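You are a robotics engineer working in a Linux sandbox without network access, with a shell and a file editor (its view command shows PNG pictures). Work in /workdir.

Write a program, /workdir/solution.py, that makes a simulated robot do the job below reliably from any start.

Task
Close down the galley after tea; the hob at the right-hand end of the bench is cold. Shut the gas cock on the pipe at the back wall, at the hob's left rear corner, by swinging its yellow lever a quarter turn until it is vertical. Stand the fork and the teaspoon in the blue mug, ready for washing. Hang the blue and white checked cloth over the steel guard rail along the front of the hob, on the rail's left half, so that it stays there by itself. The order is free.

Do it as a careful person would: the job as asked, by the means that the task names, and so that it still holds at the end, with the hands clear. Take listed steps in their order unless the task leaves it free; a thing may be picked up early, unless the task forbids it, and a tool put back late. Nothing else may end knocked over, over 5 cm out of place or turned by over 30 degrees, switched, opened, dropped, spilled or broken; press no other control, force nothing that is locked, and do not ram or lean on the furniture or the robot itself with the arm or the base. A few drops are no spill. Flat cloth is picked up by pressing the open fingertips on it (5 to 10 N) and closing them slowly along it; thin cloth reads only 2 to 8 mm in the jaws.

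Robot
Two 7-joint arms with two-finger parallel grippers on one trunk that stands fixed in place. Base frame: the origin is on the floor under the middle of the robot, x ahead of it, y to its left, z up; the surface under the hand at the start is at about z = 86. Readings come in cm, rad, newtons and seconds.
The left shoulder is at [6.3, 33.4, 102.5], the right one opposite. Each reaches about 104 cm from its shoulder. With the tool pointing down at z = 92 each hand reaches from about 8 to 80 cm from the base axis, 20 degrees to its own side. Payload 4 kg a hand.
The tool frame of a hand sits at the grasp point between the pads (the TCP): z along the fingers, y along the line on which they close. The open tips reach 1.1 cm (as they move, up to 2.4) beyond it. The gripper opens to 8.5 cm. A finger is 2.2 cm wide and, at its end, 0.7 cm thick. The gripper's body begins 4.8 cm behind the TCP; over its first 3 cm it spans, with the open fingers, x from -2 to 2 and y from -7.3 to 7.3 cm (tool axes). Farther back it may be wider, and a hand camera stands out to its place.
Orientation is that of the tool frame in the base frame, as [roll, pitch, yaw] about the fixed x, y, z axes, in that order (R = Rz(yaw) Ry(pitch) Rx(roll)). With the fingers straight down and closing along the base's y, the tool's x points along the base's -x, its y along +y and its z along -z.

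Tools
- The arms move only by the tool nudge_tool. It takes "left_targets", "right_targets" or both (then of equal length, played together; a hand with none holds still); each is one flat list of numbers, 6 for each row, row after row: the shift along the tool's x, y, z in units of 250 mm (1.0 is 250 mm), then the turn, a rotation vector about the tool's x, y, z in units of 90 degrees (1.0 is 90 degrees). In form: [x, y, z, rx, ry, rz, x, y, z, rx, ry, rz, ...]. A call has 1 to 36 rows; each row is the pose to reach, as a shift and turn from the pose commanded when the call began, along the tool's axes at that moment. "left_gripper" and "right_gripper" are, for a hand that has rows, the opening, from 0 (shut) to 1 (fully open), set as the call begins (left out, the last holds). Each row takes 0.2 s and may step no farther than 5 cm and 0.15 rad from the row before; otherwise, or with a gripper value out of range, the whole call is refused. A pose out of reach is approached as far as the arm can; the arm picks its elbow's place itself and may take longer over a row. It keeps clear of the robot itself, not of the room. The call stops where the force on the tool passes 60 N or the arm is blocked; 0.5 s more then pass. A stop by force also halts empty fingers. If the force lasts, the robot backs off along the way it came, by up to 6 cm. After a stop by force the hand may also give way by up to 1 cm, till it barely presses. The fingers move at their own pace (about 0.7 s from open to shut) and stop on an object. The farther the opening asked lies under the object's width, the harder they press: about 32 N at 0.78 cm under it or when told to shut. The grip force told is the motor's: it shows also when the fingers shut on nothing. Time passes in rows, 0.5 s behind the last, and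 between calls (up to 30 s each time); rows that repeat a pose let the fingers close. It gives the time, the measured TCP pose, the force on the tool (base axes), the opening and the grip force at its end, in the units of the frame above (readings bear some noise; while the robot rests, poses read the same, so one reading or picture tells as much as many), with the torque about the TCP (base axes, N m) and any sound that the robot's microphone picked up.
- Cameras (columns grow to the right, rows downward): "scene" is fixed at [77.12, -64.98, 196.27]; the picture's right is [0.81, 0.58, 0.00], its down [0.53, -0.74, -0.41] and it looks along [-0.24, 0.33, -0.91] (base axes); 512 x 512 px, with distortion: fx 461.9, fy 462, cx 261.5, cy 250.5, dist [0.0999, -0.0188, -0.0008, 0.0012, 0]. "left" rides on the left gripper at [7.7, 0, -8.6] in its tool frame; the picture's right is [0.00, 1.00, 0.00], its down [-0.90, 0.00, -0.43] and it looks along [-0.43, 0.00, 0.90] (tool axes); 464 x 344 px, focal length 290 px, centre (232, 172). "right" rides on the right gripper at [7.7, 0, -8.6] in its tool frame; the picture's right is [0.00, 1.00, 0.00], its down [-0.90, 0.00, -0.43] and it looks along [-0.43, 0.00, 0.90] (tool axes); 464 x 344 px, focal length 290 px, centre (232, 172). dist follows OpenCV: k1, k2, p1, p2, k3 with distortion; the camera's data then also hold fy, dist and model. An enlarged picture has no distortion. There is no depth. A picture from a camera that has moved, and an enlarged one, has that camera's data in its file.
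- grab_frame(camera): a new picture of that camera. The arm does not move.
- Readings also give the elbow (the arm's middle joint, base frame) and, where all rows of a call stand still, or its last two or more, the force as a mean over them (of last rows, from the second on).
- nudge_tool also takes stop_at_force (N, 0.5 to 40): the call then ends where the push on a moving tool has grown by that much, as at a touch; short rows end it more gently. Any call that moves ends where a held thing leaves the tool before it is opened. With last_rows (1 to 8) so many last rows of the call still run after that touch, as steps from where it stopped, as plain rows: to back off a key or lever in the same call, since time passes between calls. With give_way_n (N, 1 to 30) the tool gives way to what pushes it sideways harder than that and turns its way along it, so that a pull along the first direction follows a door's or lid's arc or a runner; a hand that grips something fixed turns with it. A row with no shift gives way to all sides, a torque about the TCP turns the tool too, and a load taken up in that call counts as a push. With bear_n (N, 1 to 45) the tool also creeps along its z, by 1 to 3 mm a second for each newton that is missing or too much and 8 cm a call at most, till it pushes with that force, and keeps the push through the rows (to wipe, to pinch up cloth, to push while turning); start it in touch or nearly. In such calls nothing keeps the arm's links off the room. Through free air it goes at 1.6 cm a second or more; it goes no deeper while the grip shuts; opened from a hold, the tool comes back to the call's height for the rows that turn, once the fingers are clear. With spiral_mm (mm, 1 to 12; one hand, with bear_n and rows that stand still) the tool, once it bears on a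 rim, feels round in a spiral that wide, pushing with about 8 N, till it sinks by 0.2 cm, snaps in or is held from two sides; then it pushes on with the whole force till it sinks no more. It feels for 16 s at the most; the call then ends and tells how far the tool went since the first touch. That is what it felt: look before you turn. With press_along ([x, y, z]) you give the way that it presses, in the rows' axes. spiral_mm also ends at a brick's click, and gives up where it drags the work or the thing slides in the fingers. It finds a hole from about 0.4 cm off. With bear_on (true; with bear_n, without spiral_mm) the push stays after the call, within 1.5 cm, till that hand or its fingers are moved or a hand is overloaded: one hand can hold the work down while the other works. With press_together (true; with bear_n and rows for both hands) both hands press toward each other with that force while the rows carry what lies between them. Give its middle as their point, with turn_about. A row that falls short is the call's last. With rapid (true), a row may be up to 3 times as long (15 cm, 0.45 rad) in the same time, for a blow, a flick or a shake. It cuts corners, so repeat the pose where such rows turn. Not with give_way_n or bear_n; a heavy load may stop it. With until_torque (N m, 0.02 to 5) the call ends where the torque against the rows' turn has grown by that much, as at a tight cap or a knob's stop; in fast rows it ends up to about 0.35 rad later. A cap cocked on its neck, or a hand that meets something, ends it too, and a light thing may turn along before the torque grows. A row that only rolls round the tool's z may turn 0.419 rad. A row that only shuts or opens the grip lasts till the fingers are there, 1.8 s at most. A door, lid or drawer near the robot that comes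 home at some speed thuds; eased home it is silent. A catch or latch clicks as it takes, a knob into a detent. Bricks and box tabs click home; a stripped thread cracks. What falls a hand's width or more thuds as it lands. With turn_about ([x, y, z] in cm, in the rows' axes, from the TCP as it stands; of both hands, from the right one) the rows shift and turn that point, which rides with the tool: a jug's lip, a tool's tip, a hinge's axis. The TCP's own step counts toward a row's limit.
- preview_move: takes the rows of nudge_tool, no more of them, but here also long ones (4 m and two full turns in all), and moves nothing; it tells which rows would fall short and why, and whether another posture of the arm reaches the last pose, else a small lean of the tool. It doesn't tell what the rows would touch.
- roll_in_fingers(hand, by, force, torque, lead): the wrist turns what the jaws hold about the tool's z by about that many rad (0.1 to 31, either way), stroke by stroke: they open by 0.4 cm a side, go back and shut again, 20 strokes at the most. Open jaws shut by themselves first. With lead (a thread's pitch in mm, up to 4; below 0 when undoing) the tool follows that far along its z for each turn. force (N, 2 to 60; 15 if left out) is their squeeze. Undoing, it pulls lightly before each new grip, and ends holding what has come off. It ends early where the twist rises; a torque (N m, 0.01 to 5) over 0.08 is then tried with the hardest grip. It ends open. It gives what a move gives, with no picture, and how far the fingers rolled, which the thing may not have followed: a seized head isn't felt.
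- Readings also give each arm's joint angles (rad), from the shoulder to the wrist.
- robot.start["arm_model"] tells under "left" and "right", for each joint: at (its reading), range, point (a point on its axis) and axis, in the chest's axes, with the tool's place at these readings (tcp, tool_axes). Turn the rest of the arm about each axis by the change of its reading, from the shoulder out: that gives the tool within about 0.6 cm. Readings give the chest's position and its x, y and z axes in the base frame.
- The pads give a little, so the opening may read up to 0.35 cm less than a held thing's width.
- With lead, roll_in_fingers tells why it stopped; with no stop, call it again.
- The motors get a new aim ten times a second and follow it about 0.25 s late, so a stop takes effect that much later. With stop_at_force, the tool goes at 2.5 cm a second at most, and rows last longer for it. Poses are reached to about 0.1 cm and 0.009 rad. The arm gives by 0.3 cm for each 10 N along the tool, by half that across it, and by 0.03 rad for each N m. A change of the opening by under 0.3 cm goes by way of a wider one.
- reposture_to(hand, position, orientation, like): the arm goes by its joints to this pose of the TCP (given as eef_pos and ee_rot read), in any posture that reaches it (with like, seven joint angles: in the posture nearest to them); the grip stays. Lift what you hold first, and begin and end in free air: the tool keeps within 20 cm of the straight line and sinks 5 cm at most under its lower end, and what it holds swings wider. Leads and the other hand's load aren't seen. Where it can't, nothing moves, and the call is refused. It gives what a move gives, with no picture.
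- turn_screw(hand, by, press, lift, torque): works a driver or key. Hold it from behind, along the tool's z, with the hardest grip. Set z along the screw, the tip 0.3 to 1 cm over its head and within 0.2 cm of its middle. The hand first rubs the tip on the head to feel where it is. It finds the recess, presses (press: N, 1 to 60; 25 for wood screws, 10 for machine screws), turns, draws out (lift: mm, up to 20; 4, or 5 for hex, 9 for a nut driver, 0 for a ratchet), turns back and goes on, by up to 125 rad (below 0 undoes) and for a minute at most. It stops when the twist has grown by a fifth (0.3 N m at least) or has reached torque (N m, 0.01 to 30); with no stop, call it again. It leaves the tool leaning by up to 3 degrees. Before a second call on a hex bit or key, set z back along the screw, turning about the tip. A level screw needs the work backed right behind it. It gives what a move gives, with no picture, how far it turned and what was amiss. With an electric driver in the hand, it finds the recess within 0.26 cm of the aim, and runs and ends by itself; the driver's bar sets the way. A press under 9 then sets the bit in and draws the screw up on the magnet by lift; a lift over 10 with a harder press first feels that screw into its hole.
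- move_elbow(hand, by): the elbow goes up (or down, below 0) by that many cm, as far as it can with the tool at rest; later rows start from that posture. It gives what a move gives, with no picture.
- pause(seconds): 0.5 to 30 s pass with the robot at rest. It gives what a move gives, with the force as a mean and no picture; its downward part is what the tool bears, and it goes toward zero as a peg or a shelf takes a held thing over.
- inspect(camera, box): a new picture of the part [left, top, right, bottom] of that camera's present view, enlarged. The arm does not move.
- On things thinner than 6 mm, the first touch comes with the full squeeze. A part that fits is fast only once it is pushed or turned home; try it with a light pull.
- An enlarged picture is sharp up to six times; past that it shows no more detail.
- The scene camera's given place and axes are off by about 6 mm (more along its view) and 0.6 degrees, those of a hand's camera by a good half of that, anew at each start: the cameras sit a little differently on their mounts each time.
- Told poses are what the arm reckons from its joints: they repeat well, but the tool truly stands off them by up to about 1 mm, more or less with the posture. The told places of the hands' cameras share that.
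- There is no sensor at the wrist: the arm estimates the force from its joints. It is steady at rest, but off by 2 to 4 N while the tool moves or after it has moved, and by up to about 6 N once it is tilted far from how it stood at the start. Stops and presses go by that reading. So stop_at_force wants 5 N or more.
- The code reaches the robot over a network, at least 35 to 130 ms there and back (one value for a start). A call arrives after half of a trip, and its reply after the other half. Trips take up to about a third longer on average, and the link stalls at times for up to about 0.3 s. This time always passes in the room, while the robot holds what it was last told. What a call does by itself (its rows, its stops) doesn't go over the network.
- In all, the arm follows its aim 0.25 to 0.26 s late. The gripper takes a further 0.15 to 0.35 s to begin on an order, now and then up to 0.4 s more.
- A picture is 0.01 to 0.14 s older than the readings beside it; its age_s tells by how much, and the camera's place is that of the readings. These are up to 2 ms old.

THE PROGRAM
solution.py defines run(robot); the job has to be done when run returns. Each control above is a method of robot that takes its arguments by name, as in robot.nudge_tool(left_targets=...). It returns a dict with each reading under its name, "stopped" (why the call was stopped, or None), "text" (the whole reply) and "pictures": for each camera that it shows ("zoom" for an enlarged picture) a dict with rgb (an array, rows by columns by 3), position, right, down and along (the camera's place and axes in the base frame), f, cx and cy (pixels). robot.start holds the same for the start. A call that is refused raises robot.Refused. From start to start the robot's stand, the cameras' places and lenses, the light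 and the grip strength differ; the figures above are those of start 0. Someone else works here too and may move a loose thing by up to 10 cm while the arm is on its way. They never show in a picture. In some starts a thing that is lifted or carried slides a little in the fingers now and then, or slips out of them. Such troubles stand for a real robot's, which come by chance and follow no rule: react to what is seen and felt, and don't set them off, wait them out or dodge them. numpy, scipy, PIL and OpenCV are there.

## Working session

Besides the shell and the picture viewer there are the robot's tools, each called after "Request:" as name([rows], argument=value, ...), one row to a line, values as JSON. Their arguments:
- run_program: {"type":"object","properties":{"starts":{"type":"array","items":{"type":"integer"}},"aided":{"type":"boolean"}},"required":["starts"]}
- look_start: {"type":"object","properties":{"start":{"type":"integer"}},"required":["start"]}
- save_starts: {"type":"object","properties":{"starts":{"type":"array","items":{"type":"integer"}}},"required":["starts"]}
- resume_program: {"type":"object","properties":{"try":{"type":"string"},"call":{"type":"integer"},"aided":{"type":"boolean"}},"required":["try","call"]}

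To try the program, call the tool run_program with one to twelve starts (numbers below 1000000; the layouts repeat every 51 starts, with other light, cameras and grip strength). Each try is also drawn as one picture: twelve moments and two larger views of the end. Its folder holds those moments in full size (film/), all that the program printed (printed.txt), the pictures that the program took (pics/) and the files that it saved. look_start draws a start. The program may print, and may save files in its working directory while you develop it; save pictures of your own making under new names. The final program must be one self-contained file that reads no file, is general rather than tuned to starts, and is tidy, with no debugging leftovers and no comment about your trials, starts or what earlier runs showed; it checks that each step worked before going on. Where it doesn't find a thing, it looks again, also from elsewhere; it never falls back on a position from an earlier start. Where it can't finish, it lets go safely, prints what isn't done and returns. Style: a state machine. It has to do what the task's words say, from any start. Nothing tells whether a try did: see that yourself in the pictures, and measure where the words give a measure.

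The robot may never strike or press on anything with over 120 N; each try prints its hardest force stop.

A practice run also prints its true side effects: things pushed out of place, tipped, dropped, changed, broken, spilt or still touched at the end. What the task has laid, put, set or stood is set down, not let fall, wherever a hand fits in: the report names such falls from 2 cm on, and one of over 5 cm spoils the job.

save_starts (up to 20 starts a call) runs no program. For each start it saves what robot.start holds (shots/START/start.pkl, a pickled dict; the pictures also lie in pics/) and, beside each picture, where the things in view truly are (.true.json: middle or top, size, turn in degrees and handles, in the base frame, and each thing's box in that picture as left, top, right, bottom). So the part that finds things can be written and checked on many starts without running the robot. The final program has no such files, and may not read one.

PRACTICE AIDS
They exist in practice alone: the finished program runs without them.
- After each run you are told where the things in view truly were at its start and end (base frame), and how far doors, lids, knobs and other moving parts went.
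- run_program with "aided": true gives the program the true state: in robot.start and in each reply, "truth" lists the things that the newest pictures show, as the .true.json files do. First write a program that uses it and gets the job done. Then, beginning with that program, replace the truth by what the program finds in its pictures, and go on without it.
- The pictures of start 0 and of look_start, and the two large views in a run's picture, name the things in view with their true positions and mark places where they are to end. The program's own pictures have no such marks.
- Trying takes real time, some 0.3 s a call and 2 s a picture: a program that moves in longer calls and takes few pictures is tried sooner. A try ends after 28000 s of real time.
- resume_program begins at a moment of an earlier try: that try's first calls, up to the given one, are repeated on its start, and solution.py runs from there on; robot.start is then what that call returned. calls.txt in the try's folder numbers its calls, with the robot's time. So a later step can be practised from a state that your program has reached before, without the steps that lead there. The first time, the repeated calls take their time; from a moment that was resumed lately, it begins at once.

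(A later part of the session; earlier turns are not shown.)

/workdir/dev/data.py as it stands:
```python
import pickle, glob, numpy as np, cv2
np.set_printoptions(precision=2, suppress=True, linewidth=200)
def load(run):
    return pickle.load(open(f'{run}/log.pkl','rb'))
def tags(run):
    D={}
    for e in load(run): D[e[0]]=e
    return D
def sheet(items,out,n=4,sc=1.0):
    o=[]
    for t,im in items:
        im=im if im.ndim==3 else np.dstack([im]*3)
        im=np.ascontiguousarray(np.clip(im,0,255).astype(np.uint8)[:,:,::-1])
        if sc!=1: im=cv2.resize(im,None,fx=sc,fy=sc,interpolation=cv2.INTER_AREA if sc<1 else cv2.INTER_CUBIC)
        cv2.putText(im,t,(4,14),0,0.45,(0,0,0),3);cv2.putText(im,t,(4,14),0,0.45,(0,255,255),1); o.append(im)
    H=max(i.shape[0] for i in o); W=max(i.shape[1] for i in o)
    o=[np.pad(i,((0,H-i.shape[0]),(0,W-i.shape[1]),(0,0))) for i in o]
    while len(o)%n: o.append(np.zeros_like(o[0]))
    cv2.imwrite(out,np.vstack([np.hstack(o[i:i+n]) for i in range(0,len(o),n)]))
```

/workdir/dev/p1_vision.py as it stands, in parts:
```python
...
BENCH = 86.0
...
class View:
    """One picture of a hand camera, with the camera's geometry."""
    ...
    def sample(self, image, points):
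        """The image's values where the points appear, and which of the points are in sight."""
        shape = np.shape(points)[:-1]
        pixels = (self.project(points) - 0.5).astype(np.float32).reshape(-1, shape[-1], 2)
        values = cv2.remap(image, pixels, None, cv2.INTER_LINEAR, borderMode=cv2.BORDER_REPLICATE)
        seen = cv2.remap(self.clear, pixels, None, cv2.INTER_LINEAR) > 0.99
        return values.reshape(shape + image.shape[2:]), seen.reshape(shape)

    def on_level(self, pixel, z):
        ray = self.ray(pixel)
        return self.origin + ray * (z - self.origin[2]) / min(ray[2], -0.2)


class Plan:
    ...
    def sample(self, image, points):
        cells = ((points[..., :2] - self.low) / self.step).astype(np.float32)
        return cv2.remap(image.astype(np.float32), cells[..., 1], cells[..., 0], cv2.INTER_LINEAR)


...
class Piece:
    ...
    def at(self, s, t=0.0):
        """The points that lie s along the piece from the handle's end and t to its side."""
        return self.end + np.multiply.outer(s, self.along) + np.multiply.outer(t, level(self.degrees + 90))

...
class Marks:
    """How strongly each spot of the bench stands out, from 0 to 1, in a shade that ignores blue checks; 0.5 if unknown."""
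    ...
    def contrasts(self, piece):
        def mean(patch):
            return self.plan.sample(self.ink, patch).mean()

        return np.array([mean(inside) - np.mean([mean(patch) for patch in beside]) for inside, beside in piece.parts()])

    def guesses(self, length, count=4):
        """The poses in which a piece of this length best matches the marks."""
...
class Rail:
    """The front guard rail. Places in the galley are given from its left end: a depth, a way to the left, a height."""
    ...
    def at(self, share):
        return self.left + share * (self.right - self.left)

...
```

```bash
cd /workdir; sed -n 1,300p dev/p3_job.py
```

```text
# ---------------------------------------------------------------- the job

COCK = "shutting the gas cock"
FORK = "standing the fork in the mug"
SPOON = "standing the teaspoon in the mug"
CLOTH = "hanging the cloth over the rail"
LENGTHS = {FORK: (16.7, 19.0, 23.0), SPOON: (12.0, 13.5, 16.7)}
LEANS = {FORK: 78, SPOON: 32}
STUB = 6.0
DROOP = -6.0
TRIES = 12
FINGER = 2.4
FULL_OPENING = 8.5


class Job:
    """A state machine: each state is a method that does one step, checks it and returns the next state."""

    def __init__(self, robot):
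        self.right, self.left = Arm(robot, "right", (0.0, 1.4, 0.0)), Arm(robot, "left", (1.3, -1.0, -1.0))
        self.troubles = (Slipped, Hindered, robot.Refused)
        self.tries = dict.fromkeys((COCK, FORK, SPOON, CLOTH), 0)
        self.done, self.last_seen, self.chore = set(), {}, None
        self.rail = self.mug = self.backdrop = None
        self.lever = self.pivot = self.outward = None
        self.swing = UP
        self.piece = self.roll = self.stub = self.droop = None
        self.slides, self.cloth_gap = 0, 0.35
        self.pinch = self.edge = self.hang = None
        self.way_back = []

    def work(self):
        state = self.survey
        while state:
            try:
                state = state()
            except self.troubles as trouble:
                print(f"Trouble while {self.chore or 'looking round'}: {trouble}")
                state = self.recover

    # ------------------------------------------------------------ shared steps

    def facing(self, azimuth, lift):
        """Tool axes as by aim, with the azimuth counted from the way into the hob."""
        return aim(heading(self.rail.inward) + azimuth, lift)

    def has_room(self, position, rotation, opening, gap):
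        """Tells whether the hand can come to this pose along its fingers, and keep that gap to the rail and the mug."""
        outline = position + gripper_outline(opening * FULL_OPENING) @ rotation.T
        swept = outline - np.arange(12)[:, None, None] * rotation[:, 2]
        least = self.rail.distances(swept).min() - 1.05
        if self.mug:
            least = min(least, self.mug.distances(swept, level(heading(self.rail.inward) + LEANS[FORK])).min() - 0.3)
        return least > gap and all(self.right.reaches(position - back * rotation[:, 2], rotation) for back in (0, 17))

    def bench_views(self):
        """Looks down at the bench from one place after another, first near where the wanted thing was last seen."""
        change = 3 * (self.tries[self.chore] - 1) % 9
        places = ((18, 20, 0, 15), (-9, -4, 90, 20), (-5, 20, 0, 15), (24, 18, 0, 40),
                  (-9, -24, 90, 20), (12, 32, 0, 15), (8, 8, 0, 5), (30, 10, 20, 30))
        poses = [(self.rail.place(depth + change / 3, left - change, 30), self.facing(azimuth, lift)) for depth, left, azimuth, lift in places]
        if self.chore in self.last_seen:
            poses.sort(key=lambda pose: np.linalg.norm(pose[0] + 22 * pose[1][:, 2] - self.last_seen[self.chore]))
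        self.right.grip(1.0)
        for pose in poses:
            self.right.travel(*pose)
            yield self.right.look()

    def touch_bench(self):
        """Lowers the fingertips onto the bench, or onto cloth that lies on it."""
        ahead = self.right.rotation[:, 2]
        for _ in range(2):
            self.right.shift((BENCH + 1.0 - self.right.position[2]) / ahead[2] * ahead, step=0.4, touch=7)
            if self.right.position[2] < BENCH + FINGER + 1.5:
                return
        raise Hindered("something is in the way of the fingers")

    def come_near(self, position, rotation, opening):
        """Brings the hand down along its fingers, to 4 cm short of the pose."""
        self.right.travel(position - 17 * rotation[:, 2], rotation)
        self.right.move(position - 11 * rotation[:, 2], step=1.5, grip=opening)
        if self.right.move(position - 4 * rotation[:, 2], step=1, touch=10):
            raise Hindered("something is in the way of the hand")

    def take_hold(self, widest):
        """Tells whether the shut fingers have something of the expected width between them."""
        self.right.holding = 0.1 < self.right.opening < widest
        self.way_back = [(self.right.position, self.right.rotation)]
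        return self.right.holding

    def carry(self, *poses, **options):
        self.way_back = list(poses[::-1]) + self.way_back
        self.right.follow(poses, **options)

    def rest_left(self):
        self.left.travel(*camera_pose(self.rail.place(20, 60, 40), self.rail.place(42, 18, 4)))

    def again(self, state):
        """Repeats a step, while tries are left."""
        self.tries[self.chore] += 1
        return state if self.tries[self.chore] < TRIES else self.recover

    # ------------------------------------------------------------ general states

    def survey(self):
        """Finds the guard rail, from which the rest of the galley is laid out."""
        self.left.travel(np.array([45, 28, BENCH + 32]), aim(0, 20))
        rounds = (((36, -28, 30, 12), (40, -42, 26, 5), (40, -64, 26, 5), (48, -66, 29, -5), (48, -44, 29, -5)),
                  ((38, -16, 34, 10), (38, -40, 34, 10), (38, -66, 36, 10), (46, -68, 38, 0), (46, -28, 36, 0)),
                  ((54, -14, 36, 5), (54, -40, 38, 5), (52, -66, 38, 5), (32, -64, 36, 8), (32, -34, 36, 8)))
        for places in rounds:
            views = []
            for x, y, height, lift in places:
                self.right.travel(np.array([x, y, BENCH + height]), aim(0, lift))
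                views.append(self.right.look())
            self.rail = find_rail(views)
            if self.rail:
                return self.choose
        print("The hob's guard rail was not found.")
        return self.finish

    def choose(self):
        self.backdrop = None
        for chore, state in ((COCK, self.find_cock), (FORK, self.find_piece), (SPOON, self.find_piece), (CLOTH, self.find_cloth)):
            if chore not in self.done and self.tries[chore] < TRIES:
                self.chore = chore
                self.tries[chore] += 1
                return state
        return self.finish

    def not_found(self):
        """A search from all places in vain uses up several tries."""
        self.tries[self.chore] += 4
        return self.choose

    def recover(self):
        """Backs the hand off to free air after a trouble."""
        if self.right.holding:
            return self.put_down
        with suppress(*self.troubles):
            self.right.shift(-5 * self.right.rotation[:, 2], step=1.5)
        with suppress(*self.troubles):
            self.right.move(at_height(self.right.position, max(self.right.position[2] - BENCH, 24)), step=3)
        if self.rail is None:
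            self.tries[COCK] += 4
            return self.survey if self.tries[COCK] < TRIES else self.finish
        return self.check_piece if self.backdrop else self.choose

    def put_down(self):
        """Sets what the hand holds back where it was taken from."""
        self.backdrop = None
        with suppress(*self.troubles):
            self.right.follow(self.way_back[:-1], step=3)
        with suppress(*self.troubles):
            self.right.move(at_height(self.right.position, FINGER), step=0.5, touch=7)
        with suppress(*self.troubles):
            self.right.release(0.4)
        return self.recover

    def finish(self):
        with suppress(*self.troubles):
            self.right.move(at_height(self.right.position, max(self.right.position[2] - BENCH, 32)))
        for chore in self.tries:
            print(("Done: " if chore in self.done else "Not done: ") + chore)

    # ------------------------------------------------------------ gas cock

    def find_cock(self):
        """Looks for the lever on the wall behind the hob's left side."""
        views = []
        for place in ((28, 7, 28), (28, -3, 28), (24, 14, 24), (22, 2, 22), (20, -6, 32), (20, 10, 34)):
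            self.right.travel(self.rail.place(*place), self.facing(0, 92))
            views.append(self.right.look())
            lever = find_lever(*views[-2:]) if len(views) > 1 else None
            if lever:
                break
        else:
            return self.not_found
        self.right.grip(0.0)
        self.lever = self.examine_lever(lever.hub if self.pivot is None else self.pivot)
        if self.lever is None or self.lever_is_vertical():
            return self.leave_cock
        if self.pivot is None:
            self.pivot = self.lever.hub + self.lever.along
            self.outward = self.rail.leftward * np.sign(self.lever.along @ self.rail.leftward)
        return self.swing_lever

    def examine_lever(self, pivot):
        views = []
        for back, left, rise in ((16, 5, 1), (14.5, -4, -2)):
            self.right.move(pivot - back * self.rail.inward + left * self.rail.leftward + rise * UP, self.facing(-8, 90))
            views.append(self.right.look())
        return find_lever(*views)

    def lever_angle(self):
        """Degrees from level, in the plane of the wall."""
        return math.degrees(math.atan2(abs(self.lever.along[2]), abs(self.lever.along @ self.rail.leftward)))

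    def lever_is_vertical(self):
        return self.lever_angle() > 86

    def swing_lever(self):
        """Pushes the lever round its pivot with the side of the shut fingers, until its stop is felt."""
        def beside(degrees, gap):
            cos, sin = math.cos(math.radians(degrees)), math.sin(math.radians(degrees))
            along, onward = cos * self.outward + sin * self.swing, cos * self.swing - sin * self.outward
            aside = self.lever.width / 2 + 1.1 * cos + 0.7 * sin + gap
            return self.pivot + (self.lever.length - 2.5) * along - aside * onward - 0.8 * self.rail.inward

        start = self.lever_angle() * np.sign((self.lever.middle - self.pivot) @ self.swing)
        self.right.move(beside(start, 0.9) - 6 * self.rail.inward)
        if self.right.move(beside(start, 0.9), step=0.5, touch=9):
            raise Hindered("the fingers met something on the way to the lever")
        arc = [beside(degrees, 0) for degrees in np.arange(start, 86, 8)] + [beside(90, gap) for gap in np.arange(0.3, -1.3, -0.25)]
        stopped = self.right.follow([(point, self.right.rotation) for point in arc], step=0.5, touch=9)
        stuck = stopped and np.linalg.norm(self.right.position - beside(start, 0)) < 1.0
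        self.right.shift(1.2 * unit(beside(start if stuck else 80, 1) - beside(start if stuck else 80, 0)))
        self.right.shift(-8 * self.rail.inward)
        if stuck and abs(start) < 10:
            self.swing = -self.swing
        self.lever = self.examine_lever(self.pivot)
        return self.leave_cock

    def leave_cock(self):
        if self.lever and self.lever_is_vertical():
            self.done.add(COCK)
        self.right.move(self.rail.place(26, 8, 28))
        return self.choose

    # ------------------------------------------------------------ cutlery

    def staging(self):
        """Where the right hand waits, short of the mug."""
        return self.rail.place(17, 16.5, 18), self.facing(50, 20)

    def watch_mug(self):
        """Looks at the mug from the side with the left hand's camera."""
        place = self.mug.foot - 18 * self.rail.inward + 24 * self.rail.leftward + 38 * UP
        self.left.travel(*camera_pose(place, self.mug.foot + 12 * UP))
        return self.left.look()

    def locate_mug(self):
        views = []
        for place in ((10, 44, 40), (30, 50, 42), (20, 38, 38), (2, 34, 40), (34, 42, 38)):
            self.left.travel(*camera_pose(self.rail.place(*place), self.rail.place(42, 18, 4)))
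            views.append(self.left.look())
            self.mug = find_mug(views[-3:]) if len(views) > 1 else None
            if self.mug:
                self.mug = find_mug(views[-2:] + [self.watch_mug()]) or self.mug
                break
        return self.mug

    def pick_out(self, view):
        """The wanted piece, if the view shows it lying on the bench; a handle's end may be lost against the bench's front edge."""
        shortest, usual, longest = LENGTHS[self.chore]
        mug = view.on_level(view.project(self.mug.rim), BENCH)
        for piece in find_cutlery(view, self.rail):
            lost = 2.0 if self.rail.depth_and_left(piece.end)[0] < -9 else 0.0
            if shortest - lost < piece.length < longest and np.linalg.norm(piece.middle - mug) > 6:
                return piece.lengthened(usual)
        return None

    def find_piece(self):
        if self.mug is None:
            self.right.travel(*self.staging())
            if not self.locate_mug():
                return self.not_found
        self.rest_left()
        for view in self.bench_views():
            self.piece = self.pick_out(view)
            if self.piece:
                return self.hover_over_piece
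        return self.not_found

    def grasp_pose(self, roll):
        """The fingertips on the bench astride the handle, the camera toward its end, the hand rolled by so many degrees."""
        rotation = aim(self.piece.degrees + 180, 0, roll)
        return at_height(self.piece.at(STUB), 0) - FINGER * rotation[:, 2], rotation

    def hover_pose(self):
        """Over the piece and clear of the rail's line of sight, or slanting toward it where that is out of reach."""
        spot = self.piece.at(STUB)
        away, gap = self.rail.way_out(spot)
        pose = at_height(spot + max(7 - gap, 0) * away, 22), aim(self.piece.degrees + 180)
        if self.right.reaches(*pose):
            return pose
        rotation = self.facing(15, 35)
        return at_height(self.piece.middle, 0) + 4 * rotation[:, 0] - 25 * rotation[:, 2], rotation

    def hover_over_piece(self):
        """Looks again from above, until the piece lies where it was expected."""
        for _ in range(4):
            self.last_seen[self.chore] = self.piece.middle
            self.right.travel(*self.hover_pose())
            expected, self.piece = self.piece, self.pick_out(self.right.look()) or self.piece
            if np.linalg.norm(self.piece.end - expected.end) < 2 and self.piece.along @ expected.along > 0.99:
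                return self.choose_grasp
        return self.choose
```

```bash
cd /workdir; sed -n 300,580p dev/p3_job.py; cat dev/hook.py
```

```text
        return self.choose

    def choose_grasp(self):
        """Takes the most upright grasp that the hand has room and reach for; failing that, the piece is shifted first."""
        for self.roll in (0, 4, -4, 8, -8):
            if self.has_room(*self.grasp_pose(self.roll), 0.4, 0.4 if abs(self.roll) > 4 else 0.8):
                return self.grasp_piece
        return self.slide_piece if self.rail.depth_and_left(self.piece.middle)[0] > 24 else self.draw_piece

    def slide_piece(self):
        """Rests the shut fingertips on a piece that lies far back or by the mug, and slides it out to the open bench."""
        spots = np.roll(self.piece.at(np.array([0.82, 0.5, 0.25]) * self.piece.length), -self.slides, axis=0)
        rotations = [self.facing(azimuth, lift) for azimuth in (0, 25, -25, 50, -50, -80) for lift in (12, 24, 36, 46)]
        poses = ((at_height(spot, 0.4) - rotation @ (-1.1, 0, FINGER), rotation) for spot in spots for rotation in rotations)
        position, rotation = next((pose for pose in poses if self.has_room(*pose, 0.0, 0.5)), (None, None))
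        if position is None:
            return self.draw_piece
        self.slides += 1
        self.come_near(position + 1.5 * UP, rotation, 0.0)
        self.right.move(position + 1.5 * UP, step=0.5, touch=7)
        self.right.move(position - 1.5 * UP, step=0.4, touch=7)
        self.last_seen[self.chore] = self.rail.place(24.5, 15, 0)
        way = (self.last_seen[self.chore] - self.piece.middle) * (1, 1, 0)
        poses = [(self.right.position + part, rotation) for part in (0.4 * (way @ self.rail.inward) * self.rail.inward, way)]
        self.right.follow(poses, step=1.2, bear_n=7, press_along=(-UP @ rotation).tolist())
        self.right.shift(15 * UP, step=2)
        return self.choose

    def draw_piece(self):
        """Reaches behind a piece that lies too near the rail for a grasp, and draws it out along the bench."""
        away, _ = self.rail.way_out(self.piece.at(STUB))
        slant = self.piece.along @ away
        spot = at_height(self.piece.at(np.clip(0.55 - 0.8 * slant, 0.25, 0.6) * self.piece.length), 0)
        behind, end = 1.2 + 1.5 * abs(slant), max(5.7 - self.rail.way_out(spot)[1], 1.0)

        def hooking(way, lift, roll):
            rotation = aim(heading(-away), lift, roll)
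            return spot + way * away - rotation @ (-1.1, 0, FINGER), rotation

        lean = next(((lift, roll) for lift in range(8, 37, 4) for roll in (0, 20, -20, 35, -35)
                     if self.has_room(*hooking(-behind, lift, roll), 0.0, 0.3)), None)
        if lean is None:
            return self.not_found
        self.come_near(*hooking(-behind, *lean), 0.0)
        self.touch_bench()
        rise = self.right.position[2] - hooking(-behind, *lean)[0][2] + 0.2
        poses = [hooking(way, lift, lean[1]) for way, lift in np.linspace((-behind, lean[0]), (end, 6), 5)]
        self.right.follow([(position + rise * UP, rotation) for position, rotation in poses], step=0.5, turn=0.04, touch=12)
        self.right.shift(4 * UP - 0.8 * away, step=1)
        self.right.shift(14 * UP, grip=1.0)
        self.piece.end = self.piece.end + end * away
        return self.again(self.hover_over_piece)

    def grasp_piece(self):
        """Comes down on the handle, watching that it stays put, and shuts the fingers along the bench, or just clear of cloth.

        Where one finger lands early, as on the bench's raised edge, the hand narrows and comes down again.
        """
        self.come_near(*self.grasp_pose(self.roll), 0.4)
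        view = self.right.look()
        self.piece = retrace_handle(view, self.rail, self.piece)
        if self.piece is None:
            return self.recover
        position, rotation = self.grasp_pose(self.roll)
        checks = [dot for dot in find_checks(view, 0.3) if math.dist(dot[:2], position[:2]) < 6 and math.dist(dot, self.mug.foot) > 12]
        self.right.move(position - 3 * rotation[:, 2], rotation)
        self.touch_bench()
        if retrace_handle(self.right.look(), self.rail, self.piece) is None:
            return self.recover
        if self.right.position[2] > position[2] + 0.35:
            self.right.shift(0.5 * UP)
            self.right.grip(0.2)
            self.touch_bench()
        if checks:
            self.right.shift(self.cloth_gap * UP)
        self.right.grip(0.0)
        if not self.take_hold(widest=1.8):
            self.cloth_gap -= 0.1 * bool(checks)
            self.right.grip(0.4)
            return self.recover
        self.carry((self.right.position - 4 * rotation[:, 2], rotation), step=1)
        if checks and not checks_stay(checks, self.right.look()):
            self.cloth_gap += 0.15
            return self.put_down
        return self.carry_piece

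    def carry_piece(self):
        """Carries the piece low over the bench and round the hob, so that it cannot drop in there."""
        position, rotation = self.right.position, self.right.rotation
        depth, left = self.rail.depth_and_left(position)
        lacking = 3 - self.rail.depth_and_left(self.piece.at(np.array([0, self.piece.length])))[1].min()
        if lacking > 0:
            if depth < 0:
                position = self.rail.place(-7, left, 6.5)
                rotation = self.facing(math.copysign(90, rotation[:, 0] @ self.rail.leftward), 0)
                self.carry((position, rotation), step=2, turn=0.08)
            position = position + lacking * self.rail.leftward + UP
            self.carry((position, rotation), step=3)
        self.carry((at_height(position, 13), rotation), step=2)
        if np.linalg.norm(turn_between(rotation, self.staging()[1])) > 1.6:
            self.carry((at_height(self.staging()[0], 22), rotation), step=3)
            self.right.travel(self.right.position, self.staging()[1])
        self.carry(self.staging(), step=3, turn=0.08)
        self.droop, self.stub = DROOP, STUB
        return self.aim_piece

    def tip_pose(self, height):
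        """The pose that holds the piece head down and leaning away, with its tip at that height.

        The tip passes the rim near the mug's axis and then draws back, so that the handle clears the far side.
        Each piece leans its own way, so that one head comes down beside the other.
        """
        reach, pivot = self.piece.length - self.stub, math.radians(self.droop - DROOP)
        tip = np.array([-reach * math.cos(pivot), 0, 0.9 + reach * math.sin(pivot)])
        rotation = self.facing(LEANS[self.chore], float(np.clip(52 - self.droop, 30, 66)))
        back = np.interp(height, (4.0, self.mug.rim[2] - BENCH - 0.5), (2.1, 0.7))
        return self.mug.foot - back * unit(rotation[:, 2] * (1, 1, 0)) + height * UP - rotation @ tip, rotation

    def seat(self, view):
        """How the piece sits in the fingers, seen from the side: its droop and its stub."""
        position, rotation = self.right.measured
        seen = held_handle(self.backdrop, view, position + 2 * rotation[:, 2], rotation, self.stub, self.piece.length)
        return seen or (self.droop, self.stub)

    def mug_moved(self, view):
        """Takes the mug's place from the view; gives how far it is from where it was, or None if it is not seen."""
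        mug = find_mug([view], self.mug)
        if mug is None:
            return None
        way, self.mug = np.linalg.norm(mug.rim - self.mug.rim), mug
        return way

    def aim_piece(self):
        """Brings the tip over the mug, once that is at rest, and sees from the side how the piece sits in the fingers."""
        self.right.move(*self.staging(), step=3, turn=0.08)
        self.backdrop = self.watch_mug()
        way = self.mug_moved(self.backdrop)
        if way is None and not self.locate_mug():
            return self.put_down
        if way is None or way > 1.5:
            return self.again(self.aim_piece)
        self.right.move(*self.tip_pose(self.mug.rim[2] - BENCH + 3.7), step=4, turn=0.1)
        view = self.left.look()
        way = self.mug_moved(view)
        if way is None or way > 0.8:
            return self.again(self.aim_piece)
        self.droop, self.stub = self.seat(view)
        if self.droop < -20 or self.piece.length - self.stub < 6:
            self.right.move(*self.staging(), step=3, turn=0.08)
            return self.put_down
        return self.stand_piece

    def stand_piece(self):
        """Lowers the head into the mug and, unless it caught on the rim, to the floor; then lets the handle down onto the rim."""
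        rim = self.mug.rim[2] - BENCH
        self.right.follow([self.tip_pose(height) for height in (rim + 2, rim - 0.5, 4.5)], step=1.4, turn=0.08)
        view = self.left.look()
        mug = find_mug([view], self.mug) or self.mug
        if np.linalg.norm(mug.rim - self.mug.rim) > 2.5 or self.seat(view)[0] < self.droop - 9:
            self.right.shift(rim * UP, step=2)
            return self.again(self.aim_piece)
        self.right.move(*self.tip_pose(max(0.8 * (10.4 - self.piece.length + self.stub), 1.3)), step=0.4, touch=7)
        self.right.release(0.25)
        self.right.shift(-6 * self.right.rotation[:, 2], step=1.5)
        self.right.shift(6 * UP)
        return self.check_piece

    def check_piece(self):
        """The piece stands if a new handle leans on the rim and it is not on the bench, which is searched wider after a slip."""
        backdrop, self.backdrop = self.backdrop, None
        looks = 3 if self.right.opening < 0.1 else 1
        self.right.move(*self.staging())
        standing = self.mug is not None and new_handle(backdrop, self.left.look(), self.mug) > 0.12
        if standing:
            self.last_seen[self.chore] = self.mug.foot
            self.rest_left()
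            if not any(map(self.pick_out, itertools.islice(self.bench_views(), looks))):
                self.done.add(self.chore)
        return self.choose

    # ------------------------------------------------------------ cloth

    def find_cloth(self):
        self.rest_left()
        if CLOTH not in self.last_seen:
            self.last_seen[CLOTH] = self.rail.place(0, 20, 0)
        dots = next((dots for dots in (find_checks(view, 0.4) for view in self.bench_views()) if len(dots) >= 6), None)
        if dots is None:
            return self.not_found
        for _ in range(3):
            self.last_seen[CLOTH] = middle = dots.mean(0)
            self.right.travel(at_height(middle + self.rail.inward, 25), self.facing(0, 8))
            dots = find_checks(self.right.look(), 0.4)
            if len(dots) < 6:
                break
            if np.linalg.norm(dots.mean(0) - middle) < 2.5:
                return self.choose_pinch(dots)
        return self.choose

    def choose_pinch(self, dots):
        """Picks the middle of an edge, by preference the far one, where the hand has room."""
        centre, size, degrees = cv2.minAreaRect(dots[:, :2].astype(np.float32))
        options = []
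        for quarter in range(4):
            edge = level(degrees + 90 * quarter)
            spot = at_height(centre, 0) + size[quarter % 2] / 2 * edge
            nearest = dots[np.argmin(np.linalg.norm(dots - spot, axis=1))]
            spot = (spot if np.linalg.norm(nearest - spot) < 2.5 else nearest) - edge
            for azimuth in (heading(edge if edge @ self.rail.inward > 0 else -edge), heading(self.rail.inward)):
                pose = at_height(spot, FINGER), aim(azimuth)
                if self.has_room(*pose, 0.7, 0.5) and not self.rail.encloses(spot):
                    options.append((edge @ self.rail.inward, pose, edge))
        if not options:
            return self.not_found
        _, self.pinch, self.edge = max(options, key=lambda option: option[0])
        return self.pinch_cloth

    def pinch_cloth(self):
        self.come_near(*self.pinch, 0.7)
        offsets = (find_checks(self.right.look(), 0.4) - self.pinch[0]) * (1, 1, 0)
        if not len(offsets) or np.linalg.norm(offsets, axis=1).min() > 3 or (offsets @ self.edge).max() > 3.5:
            return self.recover
        self.touch_bench()
        for opening in (0.5, 0.3, 0.1, 0.0):
            self.right.grip(opening, bear_n=7)
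        if not self.take_hold(widest=2.5):
            self.right.grip(0.7)
            return self.recover
        return self.carry_cloth

    def carry_cloth(self):
        """Lifts the cloth, takes it round the rail's corner to the middle of its left half, and sees how it hangs."""
        position, rotation = self.right.position, self.facing(0, 0)
        depth, left = self.rail.depth_and_left(position)
        self.carry((position + 10 * UP - 3 * self.edge, self.right.rotation), step=2)
        if left > 5 or depth > 0:
            self.carry((self.rail.place(0, max(left - 4, 12), 26), rotation), (self.rail.place(-5.8, 10, 26), rotation), step=2)
        self.carry((at_height(self.rail.at(0.24) - 5.8 * self.rail.inward, 26), rotation), step=2)
        self.last_seen[CLOTH] = self.right.position
        for place in ((20, 48, 34), (12, 40, 32), (6, 44, 36)):
            self.left.travel(*camera_pose(self.rail.place(*place), at_height(self.rail.at(0.24), 14)))
            self.hang = hanging_length(self.left.look(), self.right.position - FINGER * UP)
            if self.hang and self.right.position[2] - FINGER - self.hang > BENCH + 1.5:
                return self.drape_cloth
            if self.hang:
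                self.right.shift(6 * UP, step=2)
        return self.put_down

    def drape_cloth(self):
        """Draws the cloth over the rail until its weight is shared between both sides, and lets it down."""
        top, inward, radius = self.rail.at(0.24) + 0.5 * UP, self.rail.inward, 0.445 * self.hang
        arc = [top + radius * (math.sin(angle) * inward + math.cos(angle) * UP) + FINGER * UP for angle in np.radians(range(0, 91, 15))]
        self.right.follow([(point, self.right.rotation) for point in [arc[0] - 4.3 * inward - 0.8 * UP] + arc], step=1)
        down = [top + max(0.72 * radius, 4) * inward - 0.5 * UP, top + 4 * inward - 1.5 * UP]
        self.right.follow([(point, self.right.rotation) for point in down], step=0.5, touch=10)
        self.right.release(0.4)
        self.right.shift(18 * UP + inward, step=1.5)
        return self.check_cloth

    def check_cloth(self):
        self.right.grip(1.0)
        for depth, lift in ((1, 12), (8, -3)):
            views = []
            for left in (3, -3):
                self.right.move(at_height(self.rail.at(0.24) + depth * self.rail.inward + left * self.rail.leftward, 27), self.facing(0, lift))
                views.append(self.right.look())
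            share = cloth_over_rail(views, self.rail)
            if share and 0.05 < share < 0.42:
                self.done.add(CLOTH)
                break
        return self.choose


def run(robot):
    Job(robot).work()


# ================= development hook (not part of the final program)
import pickle, traceback, time, functools
np.set_printoptions(precision=2, suppress=True, linewidth=200)
_T, _P, _S = [], [], {}
def _say(*a): _T.append(' '.join(str(x) for x in a))
def _wrapf(name):
    f = globals()[name]
    def g(*a, **k):
        t = time.process_time(); r = f(*a, **k)
        s = r
        if name == 'find_cutlery': s = [(p.end[:2], round(p.degrees), round(p.length, 1)) for p in r]
        if name == 'retrace_handle' and r: s = (r.end[:2], round(r.degrees, 1))
        if name == 'find_checks': s = (len(r), r.min(0)[:2], r.max(0)[:2]) if len(r) else 0
        if name == 'find_lever' and r: s = (r.hub, r.tip, round(r.width, 2))
        _say('    ', name, s, '%.1fs' % (time.process_time() - t))
        return r
    globals()[name] = g
for _n in ('find_rail', 'find_mug', 'find_lever', 'find_cutlery', 'retrace_handle', 'held_handle', 'new_handle', 'hanging_length', 'cloth_over_rail', 'find_checks', 'checks_stay'): _wrapf(_n)
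def _wrapm(name):
    f = getattr(Job, name)
    def g(self, *a, **k):
        _S['job'] = self
        if name != 'retrace_handle': _S['state'] = name; _say('STATE', name, 't', _S.get('clock'), 'call', _S.get('calls'), self.chore if name in ('find_piece',) else '')
        r = f(self, *a, **k)
        return r
    g.__name__ = name; setattr(Job, name, g)
for _n in ('survey choose not_found recover put_down finish find_cock swing_lever leave_cock find_piece hover_over_piece draw_piece slide_piece choose_grasp grasp_piece carry_piece aim_piece '
           'stand_piece check_piece find_cloth pinch_cloth carry_cloth drape_cloth check_cloth').split():
    if hasattr(Job, _n): _wrapm(_n)
class _Spy:
    def __init__(self, robot): self._r = robot; self.start = robot.start; self.Refused = robot.Refused
    def __getattr__(self, name):
        f = getattr(self._r, name)
        def g(**k):
            _S['calls'] = _S.get('calls', 0) + 1
            try: r = f(**k)
            except self.Refused as e:
                _say('  REFUSED', name, e); raise
            _S['clock'] = r.get('clock', _S.get('clock'))
            if name == 'grab_frame':
                job = _S['job']; side = k['camera']
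                _P.append((_S.get('state'), side, r['pictures'][side], getattr(job, side).opening, job.right.measured, r.get('truth')))
                _say('  pic', len(_P) - 1, side)
            elif name in ('nudge_tool', 'reposture_to'):
                side = k.get('hand') or ('left' if 'left_targets' in k else 'right')
                _say('  ', name[:5], side[0], r[side + '_eef_pos'], 'o', r[side + '_opening'], 'F', r[side + '_wrist_force'], 'el', r[side + '_elbow'][2],
                     {a: b for a, b in k.items() if a in ('stop_at_force', 'bear_n')} or '', (r['stopped'] or '').replace('the force on the tool changed by as much as was asked', 'TOUCH').split(';')[0])
            return r
        return g
_run = run
def run(robot):
    try: _run(_Spy(robot))
    except Exception: _say(traceback.format_exc()); print(traceback.format_exc()[-300:])
    pickle.dump(_P, open('log.pkl', 'wb')); open('log.txt', 'w').write('\n'.join(_T) + '\n')
```

```bash
cd /workdir/dev; cat v.py; ls ../runs | tail -12; grep -n -A1 -E "pic (71|93|101) " ../runs/032_start31/log.txt; grep -n -A1 -E "pic (35) " ../runs/026_start208/log.txt; python3 v.py 032_start31 3 1.0 71 93 101
```

```text
import sys
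from data import *
run=sys.argv[1]; run=run if '/' in run else '../runs/'+run
n=int(sys.argv[2]); sc=float(sys.argv[3]); P=load(run)
sheet([(f'{i} {P[i][0]}',P[i][2]['rgb']) for i in map(int,sys.argv[4:])],'s1.png',n=n,sc=sc)
026_start208
026_start209
027_start34
027_start38
028_start3
029_start30
029_start31
029_start38
030_start31
031_start30
032_start31
033_start30
585:  pic 71 right
586-     find_cutlery [(array([59.96, -5.9 ]), 235, np.float64(14.7))] 1.5s
--
696:  pic 93 right
697-     find_cutlery [(array([59.9 , -6.81]), 232, np.float64(14.8))] 1.7s
--
749:  pic 101 right
750-     find_cutlery [(array([60.67, -7.81]), 228, np.float64(14.6))] 1.6s
172:  pic 35 right
173-     find_cutlery [(array([66.76, -4.27]), 231, np.float64(14.9))] 1.2s
```

View /workdir/dev/s1.png

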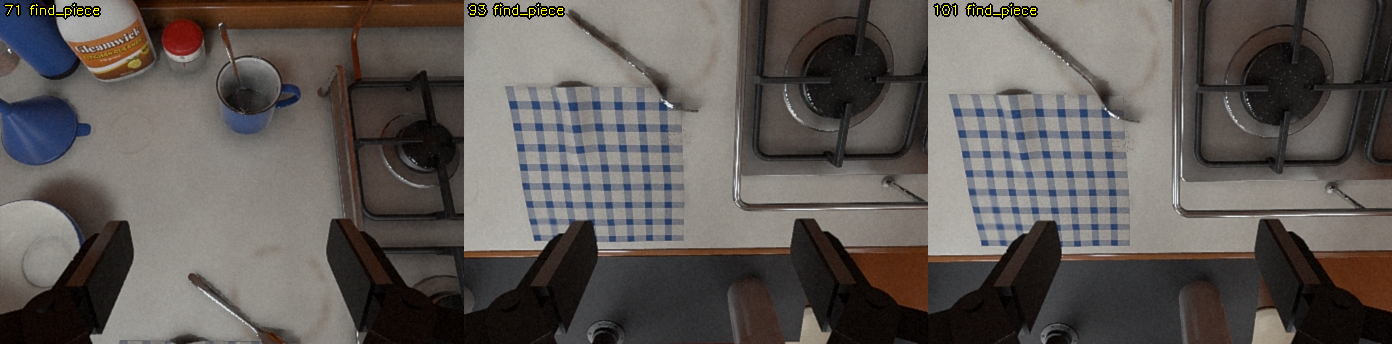

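```bash
cd /workdir/dev; cat data.py; cat t_fp2.py | head -50; ls
```

```text
import pickle, glob, numpy as np, cv2
np.set_printoptions(precision=2, suppress=True, linewidth=200)
def load(run):
    return pickle.load(open(f'{run}/log.pkl','rb'))
def tags(run):
    D={}
    for e in load(run): D[e[0]]=e
    return D
def sheet(items,out,n=4,sc=1.0):
    o=[]
    for t,im in items:
        im=im if im.ndim==3 else np.dstack([im]*3)
        im=np.ascontiguousarray(np.clip(im,0,255).astype(np.uint8)[:,:,::-1])
        if sc!=1: im=cv2.resize(im,None,fx=sc,fy=sc,interpolation=cv2.INTER_AREA if sc<1 else cv2.INTER_CUBIC)
        cv2.putText(im,t,(4,14),0,0.45,(0,0,0),3);cv2.putText(im,t,(4,14),0,0.45,(0,255,255),1); o.append(im)
    H=max(i.shape[0] for i in o); W=max(i.shape[1] for i in o)
    o=[np.pad(i,((0,H-i.shape[0]),(0,W-i.shape[1]),(0,0))) for i in o]
    while len(o)%n: o.append(np.zeros_like(o[0]))
    cv2.imwrite(out,np.vstack([np.hstack(o[i:i+n]) for i in range(0,len(o),n)]))
from data import *
R=pickle.load(open('/tmp/fp.pkl','rb')); W=np.array([2,2,2,2,2,1,1,2])/14
for out in R:
    strict=[o for o in out if o[7][:-1].min()>.22 and o[7][-1]>.1 and W@o[7]>.66 and 12<o[6]<23]; shown=[]
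    for o in out:
        c=o[7]; d=np.array([*c[:5],max(c[5:7]),c[7]])
        if d[:-1].min()>.2 and d[-1]>.1 and d.mean()>.48 and 12<o[6]<23 and all(np.linalg.norm(o[4]-s[4])>4.5 for s in strict+shown):
            shown.append(o); print(o[0],o[1],o[2],(o[4]-[0,o[3],0])[:2].round(0),round(o[5]),round(o[6],1),c.round(1),round(d.mean(),2),[t[0] for t in o[8] if np.linalg.norm(np.array(t[1])-o[4])<4])
build.sh
crop.py
data.py
ed.py
exp1.py
exp2.py
exp3.py
exp4.py
exp5.py
exp6.py
geo.py
hook.py
lg.sh
lib0.py
m.png
m2.png
mont.py
new_cut.py
old_cut.py
p0_head.py
p1_vision.py
p2_arm.py
p3_fetch_backup.py
p3_job.py
r1.py
res.sh
resume_base.py
s1.png
s2.png
sc1.py
sc2.py
sc2a.py
sc3.py
sc4.py
sc5.py
sc6.py
sc7.py
sc_base.py
sheet.py
solution_v1.py
t_close.py
t_col.py
t_cut.py
t_cut2.py
t_dbg.py
t_far.py
t_fp.py
t_fp2.py
t_held.py
t_hold.py
t_hold2.py
t_hook.py
t_ik.py
t_ink.py
t_lean.py
t_lev.py
t_lip.py
t_m3.py
t_mug.py
t_mug2.py
t_new.py
t_rail.py
t_re.py
t_seat2.py
t_sheet.py
t_tip.py
t_ut.py
tab.py
v.py
```

```bash
cd /workdir/dev; cat t_fp.py; cat t_ink.py; du -sh ../runs; ls ../runs/*/log.pkl | wc -l
```

```text
from data import *
import sys,re
from multiprocessing import Pool
exec(open('p1_vision.py').read()); cv2.setNumThreads(1)
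def things(t):
    if t is None: return []
    return t['things'] if isinstance(t,dict) else t
S=[]
for run in sorted(glob.glob('../runs/01[3578]_*')+glob.glob('../runs/02[34]_*')):
    try: P=load(run)
    except Exception: continue
    n=int(run.split('start')[1]); m=re.search(r'find_rail Rail\(left=array\(\[ *([-\d.]+), *([-\d.]+)',open(run+'/log.txt').read())
    dy=round(float(m.group(2))+36.4) if m else [0,10,5][n%3]; seen=set()
    for i,e in enumerate(P):
        if len(e)<6: continue
        st,side,pic,o,meas,T=e
        if side=='right' and st in('check_piece','find_piece','hover_over_piece','find_cloth','survey'):
            key=tuple(np.round(pic['position']/4))
            if key in seen: continue
            seen.add(key); S.append((run[8:],i,st[:5],pic,o,dy,[t for t in things(T) if t['name'] in('fork','teaspoon')]))
def f(e):
    run,i,st,pic,o,dy,ts=e
    rail=Rail(np.array([38,-36.4+dy,94]),np.array([38,-84+dy,94])); v=View(pic,o); M=Marks(v,rail); out=[]
    for L in (19,14):
        for p in map(M.fit,M.guesses(L)):
            out.append((run,i,st,dy,p.middle,p.degrees,p.length,M.contrasts(p),[(t['name'],t['centre'],t['yaw'],t['tilt']) for t in ts]))
    return out
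print(len(S))
with Pool(2) as p: R=p.map(f,S,8)
pickle.dump(R,open('/tmp/fp.pkl','wb'))
from data import *
import sys
exec(open('p1_vision.py').read())
items=[]
for a in sys.argv[1:]:
    run,i=a.split(':'); i=int(i); P=load('../runs/'+run); st,side,pic,o,meas,T=P[i]
    dy=[0,10,5][int(run.split('start')[1])%3]
    rail=Rail(np.array([38,-36.4+dy,94]),np.array([38,-84+dy,94])); v=View(pic,o); M=Marks(v,rail)
    h,w=pic['rgb'].shape[:2]; pts=np.array([[v.on_level((u,vv),BENCH+.8) for u in range(0,w,2)] for vv in range(0,h,2)])
    ink=cv2.resize(M.plan.sample(M.ink,pts),(w,h))
    items+= [(a,pic['rgb']),('ink',ink*255)]
sheet(items,'s1.png',n=4,sc=0.75)
2.3G	../runs
55
```

```bash
cd /workdir/dev; cat > t_ink2.py <<'E'
from data import *
import sys,re
exec(open('p1_vision.py').read())
def rail_of(run):
    m=re.search(r'find_rail Rail\(left=array\(\[ *([-\d.]+), *([-\d.]+)',open('../runs/'+run+'/log.txt').read())
    dy=round((float(m.group(2))+36.4)/5)*5 if m else [0,10,5][int(run.split('start')[1])%3]
    return Rail(np.array([38,-36.4+dy,94]),np.array([38,-84+dy,94]))
items=[]
for a in sys.argv[1:]:
    run,i=a.split(':'); i=int(i); P=load('../runs/'+run); st,side,pic,o,meas,T=P[i]
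    rail=rail_of(run); v=View(pic,o); M=Marks(v,rail)
    h,w=pic['rgb'].shape[:2]; pts=np.array([[v.on_level((u,vv),BENCH+.8) for u in range(0,w,2)] for vv in range(0,h,2)])
    ink=cv2.resize(M.plan.sample(M.ink,pts),(w,h))
    items+= [(a,pic['rgb']),('ink',ink*255)]
    for L in (19,14):
        for p in map(M.fit,M.guesses(L)):
            c=M.contrasts(p)
            if M.WEIGHTS@c>.42: print(a,L,p.end[:2],round(p.degrees),round(p.length,1),c,round(M.WEIGHTS@c,2))
sheet(items,'s1.png',n=4,sc=0.8)
E
python3 t_ink2.py 032_start31:71 032_start31:93 032_start31:101 026_start208:35
```

```text
032_start31:71 19 [59.99 -5.74] 236 15.8 [0.91 0.98 0.97 0.85 0.82 0.55 0.65 0.22] 0.76
032_start31:71 19 [94.88 -8.36] 105 18.9 [0.73 0.5  0.18 0.45 0.64 0.37 0.88 0.85] 0.57
032_start31:71 19 [61.43 -3.61] 236 17.8 [0.   0.46 0.99 0.89 0.8  0.7  0.46 0.42] 0.59
032_start31:71 19 [ 92.5  -18.53] 83 18.1 [0.71 0.82 0.28 0.04 0.48 0.39 0.94 0.1 ] 0.44
032_start31:71 14 [59.96 -5.9 ] 235 14.7 [0.94 0.99 0.98 0.91 0.73 0.64 0.35 0.55] 0.8
032_start31:71 14 [89.31 16.2 ] 317 11.7 [0.77 0.91 0.91 0.4  0.45 0.55 0.74 0.4 ] 0.64
032_start31:71 14 [70.77 16.88] 245 12.6 [0.74 0.86 0.92 0.8  0.05 0.49 0.28 0.  ] 0.53
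032_start31:71 14 [89.91 18.18] 277 13.8 [ 0.81  0.92  0.19  0.06  0.5   0.95 -0.13  0.4 ] 0.47
032_start31:93 19 [59.98 -6.84] 231 18.8 [ 0.91  0.98  0.93  0.81  0.37  0.87 -0.06  0.62] 0.72
032_start31:93 19 [61.41 -4.86] 232 17.4 [0.08 0.52 0.99 0.9  0.63 0.4  0.29 0.59] 0.58
032_start31:93 14 [59.9  -6.81] 232 14.8 [0.91 0.99 0.98 0.89 0.61 0.34 0.27 0.65] 0.76
032_start31:93 14 [ 57.57 -10.73] 226 13.3 [0.36 0.89 0.83 0.76 0.61 0.76 0.24 0.48] 0.63
032_start31:93 14 [51.62 -3.96] 274 14.3 [ 0.71  0.94  0.27 -0.    0.33  0.36  0.76  0.48] 0.47
032_start31:93 14 [ 54.64 -13.83] 54 13.7 [ 0.15  0.95  0.99  0.98  0.02 -0.06 -0.02  0.  ] 0.44
032_start31:101 19 [60.75 -7.88] 226 18.7 [ 0.93  0.99  0.9   0.72  0.39  0.88 -0.03  0.59] 0.71
032_start31:101 19 [62.77 -5.55] 227 17.9 [0.   0.38 0.99 0.87 0.57 0.37 0.38 0.55] 0.53
032_start31:101 14 [60.67 -7.81] 228 14.6 [0.93 0.99 0.98 0.85 0.55 0.33 0.34 0.61] 0.75
032_start31:101 14 [ 55.21 -13.84] 49 13.2 [ 0.25  0.96  0.99  0.98  0.   -0.1  -0.03  0.  ] 0.44
032_start31:101 14 [51.64 -3.86] 273 14.7 [ 0.78  0.94  0.25 -0.    0.22  0.36  0.61  0.5 ] 0.45
032_start31:101 14 [ 27.2  -17.61] 265 13.4 [0.29 0.66 0.81 0.44 0.3  0.28 0.64 0.  ] 0.42
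026_start208:35 19 [66.87 -4.36] 229 19.8 [0.93 0.99 0.97 0.78 0.72 0.79 0.25 0.46] 0.77
026_start208:35 14 [66.76 -4.27] 231 14.9 [0.94 0.99 1.   0.95 0.82 0.58 0.65 0.22] 0.79
026_start208:35 14 [63.72 -8.79] 226 14.4 [0.21 0.87 0.94 0.72 0.76 0.69 0.49 0.46] 0.65
026_start208:35 14 [ 58.73 -15.64] 122 14.1 [ 0.93  0.17  0.   -0.    0.67  0.44  0.93  0.85] 0.47
```

View /workdir/dev/s1.png

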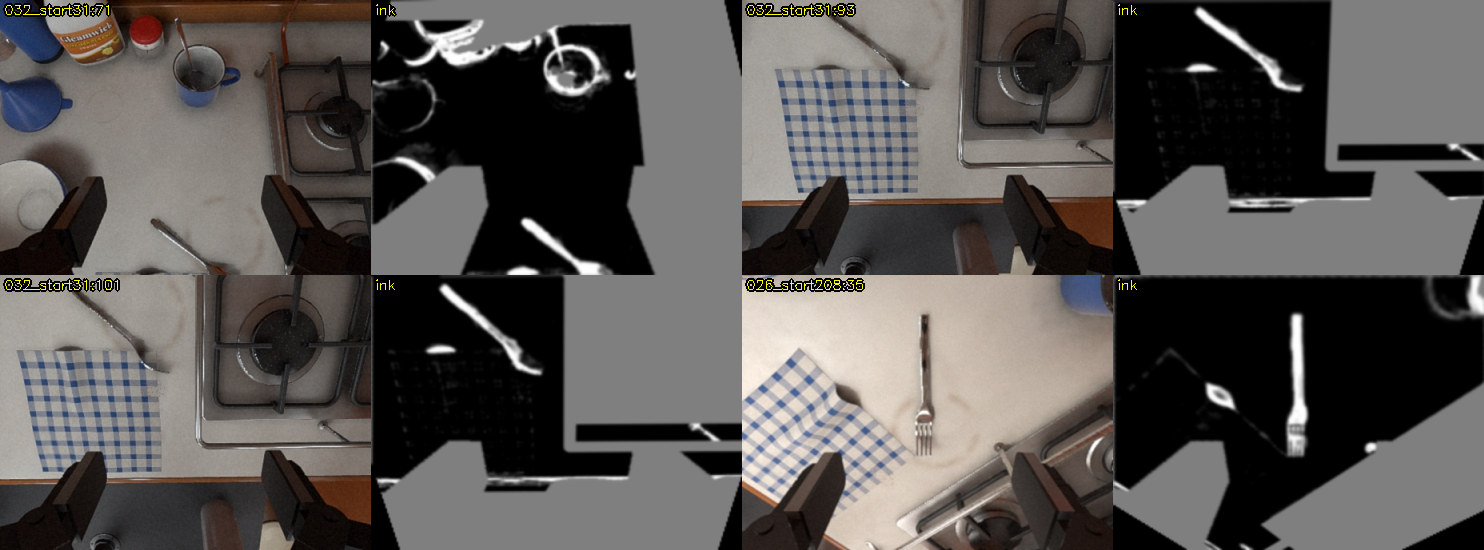

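```bash
cd /workdir/dev; cat > t_all.py <<'E'
from data import *
import sys,re
from multiprocessing import Pool
exec(open('p1_vision.py').read()); cv2.setNumThreads(1)
def things(t):
    if t is None: return []
    return t['things'] if isinstance(t,dict) else t
S=[]
for run in sorted(glob.glob('../runs/01[3578]_*')+glob.glob('../runs/02[3456789]_*')+glob.glob('../runs/03*')):
    try: P=load(run)
    except Exception: continue
    n=int(run.split('start')[1]); m=re.search(r'find_rail Rail\(left=array\(\[ *([-\d.]+), *([-\d.]+)',open(run+'/log.txt').read())
    dy=round(float(m.group(2))+36.4) if m else [0,10,5][n%3]; seen=set()
    for i,e in enumerate(P):
        if len(e)<6: continue
        st,side,pic,o,meas,T=e
        if side=='right' and st in('check_piece','find_piece','hover_over_piece'):
            S.append((run[8:],i,st[:5],pic,o,dy,[t for t in things(T) if t['name'] in('fork','teaspoon')]))
def f(e):
    run,i,st,pic,o,dy,ts=e
    rail=Rail(np.array([38,-36.4+dy,94]),np.array([38,-84+dy,94])); v=View(pic,o); M=Marks(v,rail); out=[]
    for L in (19,14):
        for p in map(M.fit,M.guesses(L)):
            out.append((p.end,p.degrees,p.length,M.contrasts(p),v.sample(v.shade,p.at(p.length+np.arange(0,6.0))[None])[1][0]))
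    return run,i,st,dy,[(t['name'],t['centre'],t['yaw'],t['tilt']) for t in ts],out
print(len(S),flush=True)
with Pool(2) as p: R=p.map(f,S,8)
pickle.dump(R,open('/tmp/all.pkl','wb'))
E
time python3 t_all.py
```

```text
879
Still running in the background as job /tmp/bash_jobs.1000/c4ef1e08bdda (pid 8295).
```

```bash
cd /workdir/dev; cat ed.py; cat sc7.py; cat t_lean.py
```

```text
def edit(path,pairs):
    s=open(path).read()
    for a,b in pairs:
        assert s.count(a)==1,(a,s.count(a))
        s=s.replace(a,b)
    open(path,'w').write(s)
def between(path,a,b):
    s=open(path).read(); i=s.index(a); return s[i:s.index(b,i)]

# resume with the fork in hand at staging
_KEEP = {'arm_model': {'left': {'at': [0.65851, 0.55659, -0.00209, 0.56601, 0.0007, 2.01708, 2.48168], 'range': [[-3.05433, 3.05433], [-2.19911, 2.19911], [-3.05433, 3.05433], [0.03491, 2.53073], [-3.05433, 3.05433], [-2.04204, 2.04204], [-3.05433, 3.05433]], 'point': [[6.0, 33.0, -12.84], [6.33, 33.42, 0.0], [15.51, 27.13, 17.86], [23.91, 19.82, 35.73], [38.36, 7.81, 44.76], [45.89, 1.94, 49.35], [45.9, 1.9, 32.61]], 'axis': [[0.0, 0.0, -1.0], [0.6119, 0.7909, 0.0], [0.4178, -0.3233, 0.8491], [0.6133, 0.7899, -0.0011], [0.7121, -0.5523, 0.4334], [0.6131, 0.79, -0.0004], [0.0013, -0.0015, -1.0]], 'slides': [False, False, False, False, False, False, False], 'tcp': [45.92, 1.88, 18.4], 'tool_axes': [[-1.0, 0.0, -0.0013], [0.0, 1.0, -0.0016], [0.0013, -0.0015, -1.0]]}, 'right': {'at': [-1.29678, 0.37891, -1.95163, 1.38213, 0.36914, 1.88461, 2.57995], 'range': [[-3.05433, 3.05433], [-2.19911, 2.19911], [-3.05433, 3.05433], [0.03491, 2.53073], [-3.05433, 3.05433], [-2.04204, 2.04204], [-3.05433, 3.05433]], 'point': [[6.0, -33.0, -12.84], [5.48, -33.15, 0.0], [6.97, -40.81, 19.55], [8.7, -47.84, 39.31], [25.1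, -36.81, 45.98], [33.62, -31.43, 49.25], [33.62, -31.41, 32.51]], 'axis': [[0.0, 0.0, 1.0], [0.9627, 0.2706, 0.0], [-0.1001, 0.3561, -0.9291], [-0.5912, 0.7298, 0.3434], [-0.8048, -0.5065, -0.3094], [-0.5327, 0.8463, 0.0002], [-0.0005, -0.0006, 1.0]], 'slides': [False, False, False, False, False, False, False], 'tcp': [33.62, -31.4, 18.3], 'tool_axes': [[-1.0, -0.0001, -0.0005], [-0.0001, 1.0, 0.0006], [0.0005, 0.0006, -1.0]]}}}
_init = Job.__init__
def _scen(self, robot):
    for k, v in _KEEP.items(): robot.start.setdefault(k, v)
    _init(self, robot); _S['job'] = self
    dy = 5 * round((self.right.position[1] + 20.3) / 5)
    self.rail = Rail(np.array([38.17, -36.46 + dy, 93.96]), np.array([37.87, -83.96 + dy, 93.96]))
    self.mug = Mug(np.array([84.3, -24.2 + dy, 93.5]), 4.42)
    self.done = {COCK, CLOTH}; self.chore = FORK; self.piece = Piece(np.zeros(3), 0, 19.2); self.droop, self.stub = DROOP, STUB
    self.right.holding = True; self.way_back = [(self.right.position, self.right.rotation)] * 2; self.last_seen[SPOON] = self.rail.place(-7, -8, 0)
    self.survey = self.aim_piece
Job.__init__ = _scen
from data import *
exec(open('p1_vision.py').read()+open('p2_arm.py').read()+open('p3_job.py').read())
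class R: start=pickle.load(open('../shots/0/start.pkl','rb')); Refused=KeyError
J=Job(R); J.chore=FORK; J.piece=Piece(np.zeros(3),0,19.3); J.droop,J.stub=-5,6
for dy in (0,10):
  for dx in (0,4,8):
    J.rail=Rail(np.array([38.1,-36.4+dy,94]),np.array([38.1,-84+dy,94])); J.mug=Mug(np.array([84+dx,-24+dy,93.6]),4.4)
    ok=[]
    for a in range(20,81,5):
        LEANS[FORK]=a
        if all(J.right.reaches(*J.tip_pose(h)) for h in (11.3,7,1.3)): ok.append(a)
    print(dy,dx,ok[-1:] )
J.chore=SPOON; J.piece=Piece(np.zeros(3),0,13.8); J.droop=-9
for dy in (0,10):
  J.rail=Rail(np.array([38.1,-36.4+dy,94]),np.array([38.1,-84+dy,94])); J.mug=Mug(np.array([84,-24+dy,93.6]),4.4)
  for a in (-20,-10,0,10,20,30):
    LEANS[SPOON]=a; print(dy,a,[J.right.kinematics.posture(*J.tip_pose(h),J.right.wrist)[3:].round(1).tolist() for h in (11.3,2)])
```

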